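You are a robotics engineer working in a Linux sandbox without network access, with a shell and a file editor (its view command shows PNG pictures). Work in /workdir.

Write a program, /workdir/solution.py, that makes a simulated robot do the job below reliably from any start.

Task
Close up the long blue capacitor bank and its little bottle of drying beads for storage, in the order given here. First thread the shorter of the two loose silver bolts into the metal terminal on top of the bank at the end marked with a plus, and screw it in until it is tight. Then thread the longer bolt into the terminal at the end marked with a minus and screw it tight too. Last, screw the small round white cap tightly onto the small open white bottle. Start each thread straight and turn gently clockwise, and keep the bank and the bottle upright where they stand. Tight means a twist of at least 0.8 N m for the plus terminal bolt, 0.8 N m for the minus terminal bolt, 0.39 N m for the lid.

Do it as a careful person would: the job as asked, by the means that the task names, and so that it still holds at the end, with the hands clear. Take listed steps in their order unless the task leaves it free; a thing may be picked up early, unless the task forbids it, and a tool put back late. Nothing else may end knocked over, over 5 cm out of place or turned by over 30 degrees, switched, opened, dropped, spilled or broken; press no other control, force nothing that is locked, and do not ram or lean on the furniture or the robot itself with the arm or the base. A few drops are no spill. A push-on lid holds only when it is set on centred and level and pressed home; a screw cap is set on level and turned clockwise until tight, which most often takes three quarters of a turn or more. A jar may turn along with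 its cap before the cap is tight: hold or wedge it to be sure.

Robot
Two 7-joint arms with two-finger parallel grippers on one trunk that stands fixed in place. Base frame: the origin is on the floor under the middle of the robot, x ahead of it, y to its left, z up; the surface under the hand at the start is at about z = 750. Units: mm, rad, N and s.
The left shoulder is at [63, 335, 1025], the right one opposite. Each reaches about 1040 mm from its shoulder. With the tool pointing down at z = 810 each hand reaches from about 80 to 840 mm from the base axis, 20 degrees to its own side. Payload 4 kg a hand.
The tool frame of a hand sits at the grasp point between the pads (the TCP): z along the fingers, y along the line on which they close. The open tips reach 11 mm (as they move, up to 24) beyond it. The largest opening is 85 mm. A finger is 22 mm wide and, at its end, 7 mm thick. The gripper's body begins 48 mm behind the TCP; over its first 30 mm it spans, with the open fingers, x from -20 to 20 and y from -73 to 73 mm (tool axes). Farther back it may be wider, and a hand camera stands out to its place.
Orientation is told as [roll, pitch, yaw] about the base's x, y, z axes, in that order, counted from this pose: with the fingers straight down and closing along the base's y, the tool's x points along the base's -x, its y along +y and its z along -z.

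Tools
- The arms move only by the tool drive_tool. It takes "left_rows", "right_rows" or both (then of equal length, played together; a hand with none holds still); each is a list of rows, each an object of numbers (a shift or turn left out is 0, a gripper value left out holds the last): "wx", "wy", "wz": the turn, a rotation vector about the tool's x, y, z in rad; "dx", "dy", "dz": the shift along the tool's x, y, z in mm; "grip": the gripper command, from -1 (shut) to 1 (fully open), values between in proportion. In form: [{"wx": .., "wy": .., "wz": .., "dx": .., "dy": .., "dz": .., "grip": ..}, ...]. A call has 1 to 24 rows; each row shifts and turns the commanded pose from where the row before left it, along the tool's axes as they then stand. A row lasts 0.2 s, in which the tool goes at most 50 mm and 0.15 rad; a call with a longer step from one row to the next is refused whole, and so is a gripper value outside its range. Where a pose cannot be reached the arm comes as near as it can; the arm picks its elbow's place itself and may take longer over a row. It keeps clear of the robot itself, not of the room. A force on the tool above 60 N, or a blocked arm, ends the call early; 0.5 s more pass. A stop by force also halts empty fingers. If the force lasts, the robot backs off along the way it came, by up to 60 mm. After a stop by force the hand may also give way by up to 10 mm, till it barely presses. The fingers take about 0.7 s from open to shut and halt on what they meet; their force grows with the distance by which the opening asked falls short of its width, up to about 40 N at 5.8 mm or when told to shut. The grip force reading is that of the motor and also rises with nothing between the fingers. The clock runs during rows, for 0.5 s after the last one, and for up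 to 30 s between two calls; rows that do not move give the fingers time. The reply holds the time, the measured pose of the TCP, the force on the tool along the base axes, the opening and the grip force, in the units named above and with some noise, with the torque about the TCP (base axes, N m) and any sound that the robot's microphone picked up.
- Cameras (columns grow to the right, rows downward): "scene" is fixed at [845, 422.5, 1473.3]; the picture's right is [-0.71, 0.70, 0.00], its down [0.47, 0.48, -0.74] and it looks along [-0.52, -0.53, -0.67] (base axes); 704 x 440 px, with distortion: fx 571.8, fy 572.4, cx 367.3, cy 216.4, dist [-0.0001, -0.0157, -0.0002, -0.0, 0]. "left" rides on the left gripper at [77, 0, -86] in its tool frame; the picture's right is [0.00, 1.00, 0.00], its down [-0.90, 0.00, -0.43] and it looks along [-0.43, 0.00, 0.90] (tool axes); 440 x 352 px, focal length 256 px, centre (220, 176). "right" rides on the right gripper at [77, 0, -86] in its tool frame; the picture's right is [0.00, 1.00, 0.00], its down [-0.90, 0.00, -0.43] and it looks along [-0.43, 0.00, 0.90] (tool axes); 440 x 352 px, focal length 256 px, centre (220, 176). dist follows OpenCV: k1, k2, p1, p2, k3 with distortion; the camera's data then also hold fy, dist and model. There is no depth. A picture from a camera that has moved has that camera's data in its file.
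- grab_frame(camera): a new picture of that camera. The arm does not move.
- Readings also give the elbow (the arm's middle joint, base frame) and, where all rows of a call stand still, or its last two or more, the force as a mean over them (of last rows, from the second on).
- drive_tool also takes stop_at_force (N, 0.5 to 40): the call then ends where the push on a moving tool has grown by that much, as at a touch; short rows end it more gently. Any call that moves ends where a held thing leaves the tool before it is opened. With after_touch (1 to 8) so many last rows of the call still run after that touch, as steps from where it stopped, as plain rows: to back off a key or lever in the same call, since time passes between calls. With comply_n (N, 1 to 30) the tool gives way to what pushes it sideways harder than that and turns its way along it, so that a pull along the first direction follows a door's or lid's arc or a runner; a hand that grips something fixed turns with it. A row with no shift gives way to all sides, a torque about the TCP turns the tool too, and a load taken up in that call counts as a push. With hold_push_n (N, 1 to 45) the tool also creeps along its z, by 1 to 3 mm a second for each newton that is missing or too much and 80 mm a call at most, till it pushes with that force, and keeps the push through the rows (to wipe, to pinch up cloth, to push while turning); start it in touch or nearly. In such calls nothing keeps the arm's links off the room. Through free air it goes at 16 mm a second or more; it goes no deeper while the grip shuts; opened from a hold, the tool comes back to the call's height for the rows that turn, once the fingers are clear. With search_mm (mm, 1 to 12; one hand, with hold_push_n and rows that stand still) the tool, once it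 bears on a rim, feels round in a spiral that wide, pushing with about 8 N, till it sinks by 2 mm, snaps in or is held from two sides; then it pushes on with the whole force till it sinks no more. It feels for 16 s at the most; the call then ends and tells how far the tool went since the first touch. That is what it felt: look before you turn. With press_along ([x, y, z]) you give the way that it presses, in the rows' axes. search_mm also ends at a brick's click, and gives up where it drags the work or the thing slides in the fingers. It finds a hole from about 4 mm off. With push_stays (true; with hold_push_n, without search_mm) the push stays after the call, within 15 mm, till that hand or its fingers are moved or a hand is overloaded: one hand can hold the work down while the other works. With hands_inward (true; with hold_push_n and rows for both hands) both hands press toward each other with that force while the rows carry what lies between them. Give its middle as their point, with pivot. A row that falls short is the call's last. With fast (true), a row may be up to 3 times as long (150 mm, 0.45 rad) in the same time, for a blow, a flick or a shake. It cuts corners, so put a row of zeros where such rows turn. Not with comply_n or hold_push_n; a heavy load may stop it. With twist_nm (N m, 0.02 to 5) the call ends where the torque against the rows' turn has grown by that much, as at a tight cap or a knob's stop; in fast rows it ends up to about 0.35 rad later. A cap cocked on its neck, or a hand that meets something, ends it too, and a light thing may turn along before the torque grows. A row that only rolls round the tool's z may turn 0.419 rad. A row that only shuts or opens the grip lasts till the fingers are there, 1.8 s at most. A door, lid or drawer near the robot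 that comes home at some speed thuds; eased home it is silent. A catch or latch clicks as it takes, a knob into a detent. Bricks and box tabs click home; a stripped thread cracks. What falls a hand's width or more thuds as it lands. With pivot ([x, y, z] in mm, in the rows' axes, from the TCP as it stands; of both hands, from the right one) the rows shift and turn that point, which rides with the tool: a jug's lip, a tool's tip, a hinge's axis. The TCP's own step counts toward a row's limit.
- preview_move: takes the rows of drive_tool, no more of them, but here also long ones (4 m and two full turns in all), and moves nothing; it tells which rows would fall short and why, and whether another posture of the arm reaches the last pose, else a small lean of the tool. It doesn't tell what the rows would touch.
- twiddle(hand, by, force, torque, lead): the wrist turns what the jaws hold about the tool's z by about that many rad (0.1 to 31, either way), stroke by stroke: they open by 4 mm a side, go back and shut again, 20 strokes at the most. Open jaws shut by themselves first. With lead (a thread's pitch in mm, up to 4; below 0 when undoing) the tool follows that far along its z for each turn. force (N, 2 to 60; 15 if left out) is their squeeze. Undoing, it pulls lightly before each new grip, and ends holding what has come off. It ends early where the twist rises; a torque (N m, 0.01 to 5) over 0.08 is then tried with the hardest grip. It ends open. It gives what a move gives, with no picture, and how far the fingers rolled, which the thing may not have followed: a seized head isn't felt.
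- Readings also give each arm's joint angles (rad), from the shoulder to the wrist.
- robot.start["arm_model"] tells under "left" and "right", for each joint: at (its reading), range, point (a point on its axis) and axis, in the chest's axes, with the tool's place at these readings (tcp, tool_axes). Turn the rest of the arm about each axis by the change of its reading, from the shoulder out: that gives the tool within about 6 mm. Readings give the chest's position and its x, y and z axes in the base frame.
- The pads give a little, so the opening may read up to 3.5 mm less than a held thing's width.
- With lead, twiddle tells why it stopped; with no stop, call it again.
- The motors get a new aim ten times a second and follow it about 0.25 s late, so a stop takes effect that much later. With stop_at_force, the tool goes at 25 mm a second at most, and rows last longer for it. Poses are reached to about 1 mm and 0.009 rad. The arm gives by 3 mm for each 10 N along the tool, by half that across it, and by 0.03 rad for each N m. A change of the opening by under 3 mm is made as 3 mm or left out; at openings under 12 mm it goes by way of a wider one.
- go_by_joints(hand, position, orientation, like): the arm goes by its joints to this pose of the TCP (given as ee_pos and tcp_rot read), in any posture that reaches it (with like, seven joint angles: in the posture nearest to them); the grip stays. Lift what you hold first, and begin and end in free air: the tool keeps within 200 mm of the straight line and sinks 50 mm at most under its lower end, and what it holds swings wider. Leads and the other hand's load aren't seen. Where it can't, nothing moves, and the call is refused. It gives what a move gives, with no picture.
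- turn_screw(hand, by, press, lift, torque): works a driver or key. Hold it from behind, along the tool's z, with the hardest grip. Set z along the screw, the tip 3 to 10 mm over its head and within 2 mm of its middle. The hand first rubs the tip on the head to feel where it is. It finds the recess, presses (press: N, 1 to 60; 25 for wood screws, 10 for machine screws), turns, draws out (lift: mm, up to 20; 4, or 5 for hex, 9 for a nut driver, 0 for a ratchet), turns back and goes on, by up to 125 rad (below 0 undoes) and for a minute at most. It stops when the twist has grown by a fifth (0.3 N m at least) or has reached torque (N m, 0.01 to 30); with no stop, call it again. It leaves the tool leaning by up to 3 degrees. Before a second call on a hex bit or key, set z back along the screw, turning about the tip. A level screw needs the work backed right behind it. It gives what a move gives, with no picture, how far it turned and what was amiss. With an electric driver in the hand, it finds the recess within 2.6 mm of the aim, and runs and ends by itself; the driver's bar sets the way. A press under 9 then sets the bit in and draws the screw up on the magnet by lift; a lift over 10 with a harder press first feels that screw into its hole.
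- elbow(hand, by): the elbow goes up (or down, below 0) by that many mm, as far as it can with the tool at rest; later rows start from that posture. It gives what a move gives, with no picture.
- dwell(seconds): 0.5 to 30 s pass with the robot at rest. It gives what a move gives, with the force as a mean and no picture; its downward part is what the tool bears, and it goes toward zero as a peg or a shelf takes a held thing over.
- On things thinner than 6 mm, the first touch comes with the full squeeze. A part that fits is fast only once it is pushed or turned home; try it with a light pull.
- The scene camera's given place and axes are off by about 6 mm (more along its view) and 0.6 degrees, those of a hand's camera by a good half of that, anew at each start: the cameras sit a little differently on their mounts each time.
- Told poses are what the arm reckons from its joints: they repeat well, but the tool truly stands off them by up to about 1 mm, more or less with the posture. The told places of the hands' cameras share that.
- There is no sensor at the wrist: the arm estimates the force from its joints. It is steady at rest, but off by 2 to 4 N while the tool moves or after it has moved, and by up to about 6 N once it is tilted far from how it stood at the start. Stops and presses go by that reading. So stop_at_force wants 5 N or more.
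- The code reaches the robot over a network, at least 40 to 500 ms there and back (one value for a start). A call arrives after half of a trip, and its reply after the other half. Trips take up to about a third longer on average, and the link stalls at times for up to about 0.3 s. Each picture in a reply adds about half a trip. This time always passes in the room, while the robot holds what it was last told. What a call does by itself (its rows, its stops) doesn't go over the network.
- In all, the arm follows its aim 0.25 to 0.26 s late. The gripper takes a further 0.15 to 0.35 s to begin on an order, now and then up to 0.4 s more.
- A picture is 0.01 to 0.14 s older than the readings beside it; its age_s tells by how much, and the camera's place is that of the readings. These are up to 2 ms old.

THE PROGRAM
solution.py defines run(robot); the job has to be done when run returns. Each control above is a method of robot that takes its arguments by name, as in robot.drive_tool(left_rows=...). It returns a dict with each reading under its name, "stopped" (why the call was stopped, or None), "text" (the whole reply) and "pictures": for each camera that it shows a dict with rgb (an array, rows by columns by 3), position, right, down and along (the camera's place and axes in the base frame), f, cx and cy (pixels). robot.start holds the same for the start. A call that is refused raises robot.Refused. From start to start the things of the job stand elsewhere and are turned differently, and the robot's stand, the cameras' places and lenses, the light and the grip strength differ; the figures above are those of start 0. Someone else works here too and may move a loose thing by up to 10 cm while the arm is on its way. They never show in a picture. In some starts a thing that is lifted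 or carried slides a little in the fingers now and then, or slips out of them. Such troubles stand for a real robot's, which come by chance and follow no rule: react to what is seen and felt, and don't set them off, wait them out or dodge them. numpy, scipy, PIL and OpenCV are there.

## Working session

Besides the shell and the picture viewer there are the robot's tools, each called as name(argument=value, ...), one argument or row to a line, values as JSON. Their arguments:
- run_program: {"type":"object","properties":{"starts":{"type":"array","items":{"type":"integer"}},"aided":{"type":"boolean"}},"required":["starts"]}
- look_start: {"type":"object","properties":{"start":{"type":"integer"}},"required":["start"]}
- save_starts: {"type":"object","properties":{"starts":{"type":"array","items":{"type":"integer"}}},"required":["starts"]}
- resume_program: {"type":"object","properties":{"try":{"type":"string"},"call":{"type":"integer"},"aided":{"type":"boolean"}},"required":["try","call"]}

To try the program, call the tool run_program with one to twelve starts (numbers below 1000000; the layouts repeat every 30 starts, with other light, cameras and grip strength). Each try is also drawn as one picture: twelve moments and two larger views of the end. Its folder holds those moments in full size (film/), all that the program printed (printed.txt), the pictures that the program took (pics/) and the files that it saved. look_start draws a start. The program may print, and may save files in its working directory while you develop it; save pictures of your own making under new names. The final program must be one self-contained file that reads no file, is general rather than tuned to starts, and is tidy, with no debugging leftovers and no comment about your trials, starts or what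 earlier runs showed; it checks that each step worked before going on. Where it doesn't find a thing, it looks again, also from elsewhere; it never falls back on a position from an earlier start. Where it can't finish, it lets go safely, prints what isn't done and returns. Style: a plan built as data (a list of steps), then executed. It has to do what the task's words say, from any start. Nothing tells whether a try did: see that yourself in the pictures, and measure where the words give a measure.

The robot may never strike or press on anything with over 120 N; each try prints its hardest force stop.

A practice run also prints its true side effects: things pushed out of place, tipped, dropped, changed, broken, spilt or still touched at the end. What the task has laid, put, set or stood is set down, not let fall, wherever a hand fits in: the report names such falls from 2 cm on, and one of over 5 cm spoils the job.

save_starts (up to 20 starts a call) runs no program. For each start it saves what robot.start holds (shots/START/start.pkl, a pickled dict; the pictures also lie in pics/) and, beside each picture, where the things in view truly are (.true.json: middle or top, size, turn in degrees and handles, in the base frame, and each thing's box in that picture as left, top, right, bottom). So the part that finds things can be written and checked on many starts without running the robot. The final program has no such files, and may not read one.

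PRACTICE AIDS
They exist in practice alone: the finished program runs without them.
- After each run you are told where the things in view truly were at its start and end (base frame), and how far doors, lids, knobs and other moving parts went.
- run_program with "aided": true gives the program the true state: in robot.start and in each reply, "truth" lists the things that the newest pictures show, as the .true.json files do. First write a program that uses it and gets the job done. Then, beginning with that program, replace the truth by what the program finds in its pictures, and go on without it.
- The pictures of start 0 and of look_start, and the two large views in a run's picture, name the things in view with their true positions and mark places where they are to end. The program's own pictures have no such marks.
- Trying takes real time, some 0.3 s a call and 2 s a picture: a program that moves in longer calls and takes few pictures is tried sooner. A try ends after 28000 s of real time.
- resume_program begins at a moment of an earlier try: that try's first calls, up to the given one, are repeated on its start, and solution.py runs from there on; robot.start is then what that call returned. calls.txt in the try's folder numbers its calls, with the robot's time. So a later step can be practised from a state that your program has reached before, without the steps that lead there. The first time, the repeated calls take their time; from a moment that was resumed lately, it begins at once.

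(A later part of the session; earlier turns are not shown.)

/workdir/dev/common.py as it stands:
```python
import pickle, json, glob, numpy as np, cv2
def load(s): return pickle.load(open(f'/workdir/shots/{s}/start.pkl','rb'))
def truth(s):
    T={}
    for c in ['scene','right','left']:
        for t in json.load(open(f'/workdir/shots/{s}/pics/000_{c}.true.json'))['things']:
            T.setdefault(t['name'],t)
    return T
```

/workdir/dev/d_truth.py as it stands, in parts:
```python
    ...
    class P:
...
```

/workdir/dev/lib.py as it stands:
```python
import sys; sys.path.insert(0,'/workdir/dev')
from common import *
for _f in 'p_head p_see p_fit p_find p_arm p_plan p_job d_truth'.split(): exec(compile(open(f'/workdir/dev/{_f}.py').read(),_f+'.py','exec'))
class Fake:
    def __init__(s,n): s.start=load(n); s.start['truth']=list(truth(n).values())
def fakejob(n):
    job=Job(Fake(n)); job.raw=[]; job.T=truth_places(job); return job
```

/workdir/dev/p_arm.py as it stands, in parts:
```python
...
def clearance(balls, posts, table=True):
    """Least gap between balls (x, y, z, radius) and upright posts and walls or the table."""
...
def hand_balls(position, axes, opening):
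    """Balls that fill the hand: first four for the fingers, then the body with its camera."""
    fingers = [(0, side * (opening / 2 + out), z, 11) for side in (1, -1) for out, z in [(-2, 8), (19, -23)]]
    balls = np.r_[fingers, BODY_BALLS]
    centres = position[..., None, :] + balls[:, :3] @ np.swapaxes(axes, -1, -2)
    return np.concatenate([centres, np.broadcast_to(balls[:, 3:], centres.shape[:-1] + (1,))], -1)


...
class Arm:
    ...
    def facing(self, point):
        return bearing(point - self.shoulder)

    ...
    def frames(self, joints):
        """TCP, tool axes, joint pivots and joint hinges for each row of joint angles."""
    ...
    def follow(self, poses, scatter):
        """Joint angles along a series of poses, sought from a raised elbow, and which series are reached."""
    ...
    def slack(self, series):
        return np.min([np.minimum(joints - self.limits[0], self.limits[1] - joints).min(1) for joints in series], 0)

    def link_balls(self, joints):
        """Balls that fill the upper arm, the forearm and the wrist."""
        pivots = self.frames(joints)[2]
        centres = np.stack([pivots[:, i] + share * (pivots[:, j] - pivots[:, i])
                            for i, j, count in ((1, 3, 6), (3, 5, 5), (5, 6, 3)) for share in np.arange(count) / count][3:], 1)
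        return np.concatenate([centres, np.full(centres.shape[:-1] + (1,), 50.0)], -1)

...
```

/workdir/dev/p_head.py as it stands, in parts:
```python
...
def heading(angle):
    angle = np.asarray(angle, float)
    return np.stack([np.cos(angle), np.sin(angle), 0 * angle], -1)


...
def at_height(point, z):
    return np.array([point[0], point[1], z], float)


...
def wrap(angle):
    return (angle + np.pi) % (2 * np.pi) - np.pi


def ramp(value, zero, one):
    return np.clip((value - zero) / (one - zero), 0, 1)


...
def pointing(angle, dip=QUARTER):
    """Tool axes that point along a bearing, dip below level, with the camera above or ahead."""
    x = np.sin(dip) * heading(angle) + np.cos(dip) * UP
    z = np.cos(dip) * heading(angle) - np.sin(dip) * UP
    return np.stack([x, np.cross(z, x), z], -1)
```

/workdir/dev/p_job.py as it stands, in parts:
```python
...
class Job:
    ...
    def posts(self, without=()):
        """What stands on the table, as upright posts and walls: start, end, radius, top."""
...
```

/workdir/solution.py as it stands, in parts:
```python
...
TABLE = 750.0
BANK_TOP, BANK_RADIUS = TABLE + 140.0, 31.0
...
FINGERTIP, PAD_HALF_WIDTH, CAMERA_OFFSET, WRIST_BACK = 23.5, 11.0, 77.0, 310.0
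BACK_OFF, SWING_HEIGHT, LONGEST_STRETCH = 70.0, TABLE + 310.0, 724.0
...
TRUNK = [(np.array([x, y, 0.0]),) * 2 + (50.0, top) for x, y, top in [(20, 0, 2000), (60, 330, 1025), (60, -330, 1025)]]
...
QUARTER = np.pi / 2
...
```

```bash
cd /workdir/dev; cat > p_plan.py <<'E'

Hold = collections.namedtuple("Hold", "dip past low swing opening")
Turning = collections.namedtuple("Turning", "first stroke dip favour")
Stance = collections.namedtuple("Stance", "merit holder turner hold angle joints turning")

WASHER_HOLD = Hold(dip=np.radians(10), past=6.0, low=BANK_TOP + 1, swing=0.46, opening=40.0)
BOTTLE_HOLD = Hold(dip=np.radians(10), past=10.0, low=TABLE + 27, swing=0.0, opening=51.0)
WASHER_TURNINGS = [Turning(first, WASHER_HOLD.swing, dip, favour) for first in (QUARTER, -QUARTER)
                   for dip, favour in [(QUARTER, 1.0), (QUARTER - 0.1, 0.5)]]
CAP_TURNINGS = [Turning(first, stroke, QUARTER, favour * (1 - 0.1 * abs(first - stroke / 2)))
                for stroke, favour in [(QUARTER, 1.0), (QUARTER / 2, 0.6)]
                for first in np.linspace(stroke - 2.2, 2.2, 9)]


def side_pose(point, angle, hold, back=0.0, lift=0.0):
    """Pose of a nearly level hand whose lowest pad corner lies a little past the axis at point."""
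    axes = pointing(angle, hold.dip)
    corner = at_height(point, hold.low + lift) + (hold.past - back) * heading(angle)
    return corner - axes @ [-PAD_HALF_WIDTH, 0, FINGERTIP], axes


def tips_at(point, angle, dip=QUARTER):
    """Pose of a hand from above whose shut fingertips are at point."""
    axes = pointing(angle, dip)
    return point - FINGERTIP * axes[..., 2], axes


def gap_between(balls, others):
    offsets = balls[..., :, None, :3] - others[..., None, :, :3]
    return (np.linalg.norm(offsets, axis=-1) - balls[..., :, None, 3] - others[..., None, :, 3]).min((-1, -2))


def side_holds(holder, posts, point, hold):
    """Merit, bearing and first posture of each way to hold from the side, with balls for its arm and hand."""
    angles = np.repeat(np.arange(60) * np.pi / 30, 12)
    scatter = np.random.default_rng(0).uniform(-1, 1, (len(angles), 7)) * [0.6, 0.3, 1.2, 0.2, 2.5, 1.5, 2.5]
    poses = [side_pose(point, angles, hold, BACK_OFF, SWING_HEIGHT - hold.low), side_pose(point, angles, hold, BACK_OFF),
             side_pose(point, angles, hold), side_pose(point, angles - hold.swing, hold)]
    joints, reached = holder.follow(poses, scatter)
    links = np.stack([holder.link_balls(posture) for posture in joints], 1)
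    hands = np.stack([hand_balls(*pose, hold.opening) for pose in poses], 1)
    resting = 4 if hold.low > BANK_TOP else 0
    merits = np.clip([reached, clearance(hands[..., resting:, :], posts, table=False).min(1) / 8,
                      clearance(links, posts).min(1) / 50, holder.slack(joints) / 0.4,
                      ramp(holder.frames(joints[2])[2][:, 3, 2], TABLE + 150, TABLE + 450)], 0, 1).prod(0)
    best = (np.argsort(-merits.reshape(60, -1), 1)[:, :3] + 12 * np.arange(60)[:, None]).ravel()
    return [(merits[i], angles[i], joints[0][i], links[i, 2:], hands[i, 2]) for i in best if merits[i] > 0.01]


def top_holds(turner, posts, point, dip):
    """Merit of reaching point from above at each of 60 bearings, with balls for the arm and the hand."""
    bearings = np.arange(60) * np.pi / 30
    pose = tips_at(np.tile(point, (60, 1)), bearings, dip)
    (joints,), reached = turner.follow([pose], np.zeros((60, 7)))
    hands, links = hand_balls(*pose, 40.0), turner.link_balls(joints)
    room = clearance(hands[:, 4 if point[2] > BANK_TOP else 0:], posts, table=False)
    return reached * ramp(abs(wrap(bearings - turner.facing(point))), 3.0, 2.0) * ramp(room, 0, 8), links, hands


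def stances(arms, posts, point, hold, turnings, liking=np.ones_like):
    """Ways for one hand to hold from the side while the other turns from above at point, best first."""
    found = []
    for holder, turner in (arms, arms[::-1]):
        above = {dip: top_holds(turner, posts, point, dip) for dip in {turning.dip for turning in turnings}}
        for merit, angle, joints, links, hand in side_holds(holder, posts, point, hold):
            for turning in turnings:
                ease, upper_links, upper_hand = above[turning.dip]
                swept = np.rint((angle + turning.first - np.linspace(0, turning.stroke, 9)) * 30 / np.pi).astype(int) % 60
                upper = np.r_[upper_links[swept[4]], upper_hand[swept[4]]]
                between = min(gap_between(links, upper).min(), gap_between(hand, upper_links[swept[4]]))
                total = merit * turning.favour * ease[swept].min() * ramp(between, 0, 70) * liking(angle)
                found.append(Stance(total, holder, turner, hold, angle, joints, turning))
    return sorted((stance for stance in found if stance.merit > 0.01), key=lambda stance: -stance.merit)
E
cat > t2.py <<'E'
from lib import *
import time
p=np.array([0,0,809.])
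H=hand_balls(*side_pose(p,0.,BOTTLE_HOLD),30.)
print([ (d,round(float(gap_between(H[4:],hand_balls(*tips_at(p,np.radians(d)),42.)[4:])))) for d in range(0,181,10)])
def one(n):
    try: job=fakejob(n)
    except KeyError as e: return f'{n} missing'
    out=[]; t0=time.time()
    for name,bolt in (('plus','short bolt'),('minus','long bolt'),('bottle',None)):
        p=job.places[name]
        if bolt:
            job.mounted[bolt]=name
            S=stances(job.arms,job.posts([bolt])+TRUNK,at_height(p,BANK_TOP+1),WASHER_HOLD,WASHER_TURNINGS)
        else:
            bt=np.radians(job.T['silica gel bottle']['yaw'])
            lik=lambda a: 0.4+0.6*ramp(abs(wrap(2*(bt-a+0.7))/2),1.05,0.8)
            S=stances(job.arms,job.posts(['bottle','cap'])+TRUNK,at_height(p,809),BOTTLE_HOLD,CAP_TURNINGS,lik)
        if not S: out.append(f'{name} {p[:2].round()} NONE'); continue
        s=S[0]; out.append(' '.join(map(str,(name[:2],'%.2f'%s.merit,s.holder.name[0],round(np.degrees(wrap(s.angle))),np.degrees(s.turning[:3]).round().astype(int)))))
    return f'{n} '+' | '.join(out)+f' lie {round(np.degrees(wrap(2*(bt-s.angle))/2))} {job.places["bottle"][:2]} %.0fs'%(time.time()-t0)
import multiprocessing as mp
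with mp.Pool(2) as P: print('\n'.join(P.map(one,range(30))))
E
OMP_NUM_THREADS=1 python t2.py
```

```text
[(0, 29), (10, 30), (20, 30), (30, 29), (40, 30), (50, 25), (60, 17), (70, 10), (80, 6), (90, 4), (100, 6), (110, 10), (120, 17), (130, 25), (140, 28), (150, 17), (160, 8), (170, 2), (180, -1)]
0 pl 0.81 l 12 [90 26 90] | mi 1.00 l -90 [90 26 90] | bo 0.05 r -6 [100  45  90] lie -26 [533. 185.] 3s
1 pl 0.86 r 102 [-90  26  90] | mi 1.00 l -84 [90 26 90] | bo 0.35 r 60 [45 90 90] lie 6 [455. 327.] 3s
2 pl 1.00 l -84 [90 26 90] | mi 0.82 r 102 [-90  26  90] | bo 0.18 r 30 [45 90 90] lie 37 [547. 227.] 3s
3 pl 1.00 l -18 [90 26 90] | mi 1.00 r 12 [-90  26  90] | bo 0.41 r 66 [45 90 90] lie -78 [504. 385.] 3s
4 pl 1.00 l -84 [90 26 90] | mi 0.91 l -24 [90 26 90] | bo 0.37 r 108 [-16  90  90] lie -38 [299. 257.] 3s
5 pl 1.00 l -96 [90 26 90] | mi 0.69 r 102 [-90  26  90] | bo 0.24 r -6 [45 90 90] lie -85 [259. 183.] 3s
6 pl 1.00 l -78 [90 26 90] | mi 0.99 l -24 [90 26 90] | bo 0.37 r 96 [-16  90  90] lie -31 [373. 249.] 3s
7 pl 1.00 l -78 [90 26 90] | mi 0.83 l -102 [90 26 90] | bo 0.10 l -60 [106  90  90] lie 37 [303. 324.] 3s
8 pl 1.00 l -84 [90 26 90] | mi 0.68 l -6 [90 26 90] | bo 0.40 r 66 [45 90 90] lie -62 [513. 392.] 3s
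9 pl 0.64 l -12 [90 26 90] | mi 1.00 l -96 [90 26 90] | bo 0.27 l -84 [106  90  90] lie 4 [489. 160.] 2s
10 pl 0.30 l 6 [90 26 90] | mi 1.00 l -96 [90 26 90] | bo 0.41 r 66 [45 90 90] lie -38 [457. 418.] 3s
11 plus [ 700. -277.] NONE | mi 1.00 l -96 [90 26 90] | bo 0.35 r 72 [25 90 90] lie -54 [433. 247.] 3s
12 pl 0.77 l 12 [90 26 90] | mi 1.00 l -84 [90 26 90] | bo 0.39 r 48 [45 90 90] lie -65 [464. 424.] 3s
13 pl 0.84 l -96 [90 26 90] | mi 1.00 l -72 [90 26 90] | bo 0.25 r -30 [45 90 90] lie -27 [306.  13.] 3s
14 pl 1.00 l -96 [90 26 90] | mi 0.11 l -24 [90 26 90] | bo 0.32 l -60 [106  90  90] lie -16 [396. 302.] 3s
15 pl 1.00 l -96 [90 26 90] | mi 0.62 l 0 [90 26 90] | bo 0.35 r 66 [45 90 90] lie -90 [338. 441.] 3s
16 missing
17 pl 1.00 l -72 [90 26 90] | mi 0.51 l -6 [90 26 90] | bo 0.39 r 96 [-16  90  90] lie -49 [381. 154.] 3s
18 pl 1.00 r 12 [-90  26  90] | mi 1.00 l -18 [90 26 90] | bo 0.45 r 66 [45 90 90] lie -36 [371. 342.] 3s
19 missing
20 pl 1.00 l -84 [90 26 90] | mi 0.84 l -18 [90 26 90] | bo 0.42 r 54 [45 90 90] lie -62 [377. 322.] 3s
21 pl 0.71 l 6 [90 26 90] | mi 1.00 l -96 [90 26 90] | bo 0.42 r 84 [ 4 90 90] lie -47 [379. 286.] 3s
22 pl 1.00 l -108 [90 26 90] | mi 0.33 r 90 [-90  26  84] | bo 0.28 r 126 [-36  90  90] lie 4 [399. 238.] 3s
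23 pl 0.69 l -12 [90 26 90] | mi 1.00 l -90 [90 26 90] | bo 0.42 r 66 [45 90 90] lie -85 [400. 419.] 3s
24 pl 0.89 l -18 [90 26 90] | mi 1.00 l 12 [90 26 90] | bo 0.32 r 96 [ 4 90 90] lie 2 [495. 333.] 3s
25 pl 1.00 l -102 [90 26 90] | mi 0.40 l -24 [90 26 90] | bo 0.17 r 72 [45 90 90] lie 45 [309. 406.] 3s
26 pl 0.71 l -6 [90 26 90] | mi 1.00 l -84 [90 26 90] | bo 0.17 r 84 [25 90 90] lie 56 [348. 341.] 3s
27 missing
28 pl 0.62 l 0 [90 26 90] | mi 1.00 l -90 [90 26 90] | bo 0.27 r 66 [45 90 90] lie 87 [348. 330.] 3s
29 pl 1.00 l -102 [90 26 90] | mi 0.01 l -12 [90 26 90] | bo 0.30 r 102 [-36  90  90] lie -87 [306. 142.] 3s
```

```bash
cd /workdir/dev; ls -la; cat mk.sh; wc -l p_*.py d_truth.py; cat p_head.py
```

```text
total 12864
drwxr-xr-x 2 agent agent    4096 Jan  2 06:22 .
drwxr-xr-x 7 agent agent    4096 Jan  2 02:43 ..
-rw-r--r-- 1 agent agent    2574 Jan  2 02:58 base0.py
-rw-r--r-- 1 agent agent     323 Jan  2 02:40 common.py
-rw-r--r-- 1 agent agent    2177 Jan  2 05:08 d_truth.py
-rw-r--r-- 1 agent agent    1466 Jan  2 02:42 e1.py
-rw-r--r-- 1 agent agent    1115 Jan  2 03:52 e10.py
-rw-r--r-- 1 agent agent    1146 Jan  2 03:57 e11.py
-rw-r--r-- 1 agent agent     235 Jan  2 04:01 e12.py
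-rw-r--r-- 1 agent agent    1392 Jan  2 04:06 e13.py
-rw-r--r-- 1 agent agent    2310 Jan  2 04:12 e14.py
-rw-r--r-- 1 agent agent    1521 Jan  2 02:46 e2.py
-rw-r--r-- 1 agent agent    1871 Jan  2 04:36 e20.py
-rw-r--r-- 1 agent agent    1566 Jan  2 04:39 e21.py
-rw-r--r-- 1 agent agent     656 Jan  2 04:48 e22.py
-rw-r--r-- 1 agent agent     390 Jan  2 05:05 e23.py
-rw-r--r-- 1 agent agent     434 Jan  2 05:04 e24.py
-rw-r--r-- 1 agent agent    1102 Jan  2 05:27 e25.py
-rw-r--r-- 1 agent agent     872 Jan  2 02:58 e3.py
-rw-r--r-- 1 agent agent    2461 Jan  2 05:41 e30.py
-rw-r--r-- 1 agent agent     893 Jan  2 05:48 e31.py
-rw-r--r-- 1 agent agent     756 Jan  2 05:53 e32.py
-rw-r--r-- 1 agent agent    1125 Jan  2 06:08 e33.py
-rw-r--r-- 1 agent agent     193 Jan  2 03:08 e4.py
-rw-r--r-- 1 agent agent     577 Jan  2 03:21 e5.py
-rw-r--r-- 1 agent agent     846 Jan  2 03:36 e6.py
-rw-r--r-- 1 agent agent    1453 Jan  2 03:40 e7.py
-rw-r--r-- 1 agent agent    1184 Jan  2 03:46 e8.py
-rw-r--r-- 1 agent agent    1097 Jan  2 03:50 e9.py
-rw-r--r-- 1 agent agent    1757 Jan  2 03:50 kin0.py
-rw-r--r-- 1 agent agent     388 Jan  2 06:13 lib.py
-rw-r--r-- 1 agent agent    1550 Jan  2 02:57 m1.py
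-rw-r--r-- 1 agent agent     520 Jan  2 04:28 m2.py
-rwxr-xr-x 1 agent agent     132 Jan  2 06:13 mk.sh
-rw-r--r-- 1 agent agent     454 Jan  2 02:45 mont.py
-rw-r--r-- 1 agent agent   10354 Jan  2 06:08 p_arm.py
-rw-r--r-- 1 agent agent    6582 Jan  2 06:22 p_find.py
-rw-r--r-- 1 agent agent    2525 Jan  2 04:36 p_fit.py
-rw-r--r-- 1 agent agent    2437 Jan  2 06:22 p_head.py
-rw-r--r-- 1 agent agent   13623 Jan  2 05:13 p_job.py
-rw-r--r-- 1 agent agent    4590 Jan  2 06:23 p_plan.py
-rw-r--r-- 1 agent agent    6089 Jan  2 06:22 p_see.py
-rw-r--r-- 1 agent agent 2590732 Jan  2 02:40 sc0.png
-rw-r--r-- 1 agent agent 2475531 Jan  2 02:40 sc12.png
-rw-r--r-- 1 agent agent 2476156 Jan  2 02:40 sc18.png
-rw-r--r-- 1 agent agent 2500433 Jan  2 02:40 sc24.png
-rw-r--r-- 1 agent agent 2651262 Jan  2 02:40 sc6.png
-rw-r--r-- 1 agent agent  211017 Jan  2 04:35 t.png
-rw-r--r-- 1 agent agent    1685 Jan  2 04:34 t1.py
-rw-r--r-- 1 agent agent    1774 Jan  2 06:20 t10.py
-rw-r--r-- 1 agent agent     609 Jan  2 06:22 t11.py
-rw-r--r-- 1 agent agent    1329 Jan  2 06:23 t2.py
-rw-r--r-- 1 agent agent     708 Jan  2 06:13 t3.py
-rw-r--r-- 1 agent agent     857 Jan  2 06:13 t4.py
-rw-r--r-- 1 agent agent     564 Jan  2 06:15 t5.py
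-rw-r--r-- 1 agent agent    3733 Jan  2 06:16 t6.py
-rw-r--r-- 1 agent agent    1792 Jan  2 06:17 t7.py
-rw-r--r-- 1 agent agent    3002 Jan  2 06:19 t8.py
-rw-r--r-- 1 agent agent    1640 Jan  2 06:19 t9.py
-rw-r--r-- 1 agent agent    2046 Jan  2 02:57 vis0.py
#!/bin/bash
cd /workdir/dev; cat p_head.py p_see.py p_fit.py p_find.py p_arm.py p_plan.py p_job.py d_truth.py "$@" > ../solution.py
  207 p_arm.py
  120 p_find.py
   43 p_fit.py
   85 p_head.py
  251 p_job.py
   73 p_plan.py
  128 p_see.py
   37 d_truth.py
  944 total
"""Screw two bolts into a capacitor bank and a cap onto a bottle. Units: mm, rad, N, N m."""
import collections
import contextlib
import functools

import cv2
import numpy as np
from scipy.optimize import least_squares
from scipy.spatial.transform import Rotation

TABLE = 750.0
BANK_TOP, BANK_RADIUS, SIGN_INWARD = TABLE + 140.0, 31.0, 49.0
TERMINAL_Z, TERMINAL_RADIUS, TERMINAL_SPAN = TABLE + 143.0, 11.0, 326.0
BOLT_LENGTH = {"short bolt": 52.0, "long bolt": 68.0}
WASHER_UP, WASHER_RADIUS, FLANGE_RADIUS = 9.3, 14.0, 8.6
PITCH, THREAD_DEPTH = 1.25, 8.0
SEAT_Z = TERMINAL_Z + WASHER_UP - THREAD_DEPTH
CAP_HEIGHT, CAP_RADIUS = 12.0, 15.3
MOUTH_Z, MOUTH_AXES = TABLE + 64.0, (10.5, 7.0)

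FINGERTIP, PAD_HALF_WIDTH, CAMERA_OFFSET, WRIST_BACK = 23.5, 11.0, 77.0, 310.0
BACK_OFF, SWING_HEIGHT, LONGEST_STRETCH = 70.0, TABLE + 310.0, 724.0
BOLT_TWIST, CAP_TWIST = 0.8, 0.39
OUTLOOKS = ([(490, 420, 0), (440, 230, 0), (600, 170, 0), (400, -20, -90)], [(490, -330, 0), (440, -200, 0), (600, -130, 0), (400, -60, 90)])
TRUNK = [(np.array([x, y, 0.0]),) * 2 + (50.0, top) for x, y, top in [(20, 0, 2000), (60, 330, 1025), (60, -330, 1025)]]
UP = np.array([0.0, 0.0, 1.0])
QUARTER = np.pi / 2


class Setback(Exception):
    """A step did not work out; it may be tried again."""


class OutOfReach(Setback):
    """An arm fell short of a pose."""


def turn(vector):
    return Rotation.from_rotvec(vector).as_matrix()


def turn_of(matrix):
    return Rotation.from_matrix(matrix).as_rotvec()


def heading(angle):
    angle = np.asarray(angle, float)
    return np.stack([np.cos(angle), np.sin(angle), 0 * angle], -1)


def bearing(vector):
    return np.arctan2(vector[..., 1], vector[..., 0])


def at_height(point, z):
    return np.array([point[0], point[1], z], float)


def apart(a, b):
    return np.hypot(a[0] - b[0], a[1] - b[1])


def wrap(angle):
    return (angle + np.pi) % (2 * np.pi) - np.pi


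def ramp(value, zero, one):
    return np.clip((value - zero) / (one - zero), 0, 1)


def unit(vector):
    return vector / np.linalg.norm(vector)


def rigid(matrix):
    u, _, vt = np.linalg.svd(np.array(matrix, float))
    return u @ vt


def pointing(angle, dip=QUARTER):
    """Tool axes that point along a bearing, dip below level, with the camera above or ahead."""
    x = np.sin(dip) * heading(angle) + np.cos(dip) * UP
    z = np.cos(dip) * heading(angle) - np.sin(dip) * UP
    return np.stack([x, np.cross(z, x), z], -1)
```

```bash
cd /workdir/dev; cat p_see.py p_fit.py
```

```text
class View:
    """A hand camera's picture; error is that camera's mounting error in its own axes."""

    def __init__(self, picture, error=np.zeros(6)):
        self.picture = picture
        self.rgb = np.asarray(picture["rgb"], np.float32)
        axes = rigid([picture["right"], picture["down"], picture["along"]])
        self.place = np.array(picture["position"], float) + error[:3] @ axes
        self.axes = turn(error[3:]) @ axes
        self.focal, self.middle = picture["f"], np.array([picture["cx"], picture["cy"]])

    def project(self, points):
        local = (points - self.place) @ self.axes.T
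        return local[..., :2] / np.maximum(local[..., 2:], 1.0) * self.focal + self.middle

    def on_plane(self, pixel, z):
        ray = np.append((pixel - self.middle) / self.focal, 1.0) @ self.axes
        return self.place + ray * (z - self.place[2]) / ray[2]

    def sees(self, points, margin=2):
        pixels = self.project(points)
        return ((pixels > margin) & (pixels < np.array(self.rgb.shape[1::-1]) - 1 - margin)).all(-1)

    def colours(self, points):
        pixels = self.project(points).astype(np.float32)
        found = cv2.remap(self.rgb, pixels, None, cv2.INTER_CUBIC, borderMode=cv2.BORDER_REPLICATE)
        return found.clip(0, 255)

    def pixel_size(self, point):
        return np.linalg.norm(point - self.place) / self.focal


class Patch:
    """A view redrawn as from straight above, true to scale at the height of centre."""

    def __init__(self, view, centre, half, step):
        self.step = step
        span = np.arange(-round(half / step), round(half / step) + 1) * step
        self.points = np.dstack([*np.meshgrid(span, span), np.zeros((len(span),) * 2)]) + centre
        self.rgb, self.seen = view.colours(self.points), view.sees(self.points)
        self.grey = self.rgb.mean(-1) + 4
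        self.pixel = max(view.pixel_size(at_height(view.place, centre[2])), 0.8)
        tone = cv2.GaussianBlur(np.sqrt(self.rgb + 4), (0, 0), max(0.6 * self.pixel / step, 0.7))
        down, right = np.gradient(tone, step / self.pixel, axis=(0, 1))
        slope = right + 1j * down
        power, direction = (abs(slope) ** 2).sum(-1), (slope ** 2).sum(-1) * self.seen
        strongest = cv2.dilate(power, np.ones((2 * round(self.pixel / step) + 1,) * 2))
        self.edges, self.grain, self.busy = direction / (strongest + 0.04), direction / (power + 0.01), power / (power + 0.15)

    def follows(self, a, b, angle):
        t = np.linspace(0, 2 * np.pi, 256, endpoint=False)
        rim = (a * np.cos(t) + 1j * b * np.sin(t)) * np.exp(1j * angle) / self.step
        normal = np.exp(2j * (angle + np.arctan2(a * np.sin(t), b * np.cos(t))))
        half = int(a / self.step) + 1
        kernel = np.zeros((2 * half + 1,) * 2, np.complex64)
        np.add.at(kernel, (np.rint(rim.imag).astype(int) + half, np.rint(rim.real).astype(int) + half), normal / len(t))
        return sum(cv2.filter2D(part(self.edges).astype(np.float32), -1, part(kernel).copy()) for part in (np.real, np.imag))

    def outline(self, a, b=None, angle=0.0):
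        """How well an edge follows an ellipse about each point, and none runs just outside it."""
        b, gap = b or a, 2.5 * self.pixel
        return self.follows(a, b, angle) - 0.7 * self.follows(a + gap, b + gap, angle).clip(0)

    def mean(self, values, outer, inner=-1.0):
        span = np.arange(-int(outer / self.step), int(outer / self.step) + 1) * self.step
        radius = np.hypot(*np.meshgrid(span, span))
        kernel = ((radius <= outer) & (radius > inner)).astype(np.float32)
        return cv2.filter2D(values.astype(np.float32), -1, kernel / kernel.sum())

    def roughness(self, outer, inner=-1.0):
        mean = self.mean(self.grey, outer, inner)
        return np.sqrt(np.maximum(self.mean(self.grey ** 2, outer, inner) / mean ** 2 - 1, 0))

    def blue(self):
        return self.rgb[..., 2] > 1.25 * self.rgb[..., :2].max(-1) + 4

    def plain(self):
        return self.rgb.min(-1) + 12 > 0.45 * self.rgb.max(-1)

    def peaks(self, score, least):
        size = 2 * int(12 / self.step) + 1
        top = (score > least) & (score >= cv2.dilate(score, np.ones((size, size), np.uint8)))
        return sorted(zip(score[top], self.points[top]), key=lambda peak: -peak[0])


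def on_table(patch):
    return ramp(patch.mean(patch.plain() & (patch.grey > 0.3 * np.median(patch.grey)), 27, 18), 0.5, 0.8)


def terminal_score(layer, z=TERMINAL_Z, radius=TERMINAL_RADIUS):
    patch = layer(z)
    blue = patch.blue()
    return (patch.outline(radius) * ramp(patch.mean(blue, radius + 15, radius + 3), 0.1, 0.35)
            * ramp(patch.mean(blue, 9), 0.7, 0.3))


def bolt_score(layer):
    foot, flanges = layer(TABLE + WASHER_UP), []
    for length in BOLT_LENGTH.values():
        head = layer(TABLE + length - 6)
        flanges.append(cv2.dilate(head.outline(FLANGE_RADIUS), np.ones((3, 3))).clip(0)
                       * ramp(head.roughness(8), 0.03, 0.08) * ramp(head.mean(head.plain(), 8), 0.5, 0.8))
    return np.sqrt(foot.outline(WASHER_RADIUS).clip(0) * np.max(flanges, 0)) * on_table(foot)


def cap_score(layer):
    patch = layer(TABLE + CAP_HEIGHT)
    lighter = patch.mean(patch.grey, 12) / patch.mean(patch.grey, 21, 17)
    return (patch.outline(CAP_RADIUS) * ramp(patch.roughness(11), 0.13, 0.07) * on_table(patch)
            * patch.mean(patch.plain(), 12) * ramp(lighter, 0.85, 1.0))


def mouth_score(layer):
    patch = layer(MOUTH_Z)
    oval = np.max([patch.outline(*MOUTH_AXES, angle) for angle in np.arange(8) * np.pi / 8], 0)
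    darker = patch.mean(patch.grey, 5) / patch.mean(patch.grey, 15, 11.5)
    return (oval * ramp(darker, 0.6, 0.35) * ramp(patch.roughness(16, 12), 0.45, 0.25)
            * ramp(patch.mean(patch.plain(), 16, 11), 0.6, 0.9))


KINDS = {
    "terminal": (terminal_score, TERMINAL_Z),
    "washer": (lambda layer: terminal_score(layer, SEAT_Z + 2, WASHER_RADIUS), SEAT_Z + 2),
    "bolt": (bolt_score, TABLE + WASHER_UP),
    "cap": (cap_score, TABLE + CAP_HEIGHT),
    "bottle": (mouth_score, MOUTH_Z),
}

def fit_outline(view, guess, search, a, b=None):
    """Centre, turn and quality of the level circle or ellipse that is seen near guess."""
    patch = Patch(view, guess, search + a + 6, 0.4)
    near = np.linalg.norm(patch.points - guess, axis=-1) <= search
    angles = np.arange(12) * np.pi / 12 if b else [0.0]
    scores = np.array([patch.outline(a, b, angle) * near for angle in angles])
    best = np.unravel_index(scores.argmax(), scores.shape)
    centre, angle, grown = patch.points[best[1:]].copy(), angles[best[0]], 0.0
    t = np.linspace(0, 2 * np.pi, 120, endpoint=False)
    for reach in (1.8, 1.2):
        rim = np.c_[a * np.cos(t), (b or a) * np.sin(t), 0 * t] @ turn(angle * UP).T
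        normal = heading(angle + np.arctan2(a * np.sin(t), (b or a) * np.cos(t)))
        offsets = grown + np.linspace(-reach, reach, 41) * patch.pixel
        profile = view.colours(centre + rim[:, None] + normal[:, None] * offsets[:, None])
        slope = np.linalg.norm(np.gradient(cv2.GaussianBlur(profile, (0, 0), 3, sigmaY=1), axis=1), axis=-1)
        edge = slope.argmax(1)
        side_wall = normal @ (view.place - centre) > 0.12 * (view.place[2] - centre[2]) + 0.25 * apart(view.place, centre)
        used = (edge > 3) & (edge < 37) & ~side_wall
        if used.sum() < 20:
            return centre, angle, 0.0
        model = np.c_[normal[:, :2], np.ones(len(t)), np.cross(rim, normal)[:, 2]][used]
        prior = np.array([0.0, 0.0, 1.0, 1.0])
        fit = least_squares(lambda x: np.r_[model @ x - offsets[edge[used]], prior * x],
                            np.zeros(4), loss="cauchy", f_scale=0.2 * patch.pixel)
        centre[:2] += fit.x[:2]
        grown, angle = fit.x[2], angle + fit.x[3]
    agreeing = (abs(fit.fun[:-4]) < 0.35 * patch.pixel).sum() / (~side_wall).sum()
    fit_outline.last = (grown, scores.max())
    return centre, angle, agreeing * ramp(scores.max(), 0.1, 0.25)


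def mount_error(views, centres):
    """The camera's mounting error from several sightings of one point, and the misfit left."""
    pixels = [view.project(centre) for view, centre in zip(views, centres)]

    def misfit(x):
        seen = [View(view.picture, x[:6]).on_plane(pixel, centres[0][2])[:2] for view, pixel in zip(views, pixels)]
        return np.r_[np.ravel(seen - x[6:]), x[:3] / 25, x[3:6] / 0.05]

    fit = least_squares(misfit, np.r_[np.zeros(6), centres[0][:2]], loss="soft_l1", f_scale=0.3, x_scale="jac")
    return fit.x[:6], at_height(fit.x[6:], centres[0][2]), abs(fit.fun[:-6]).max()
```

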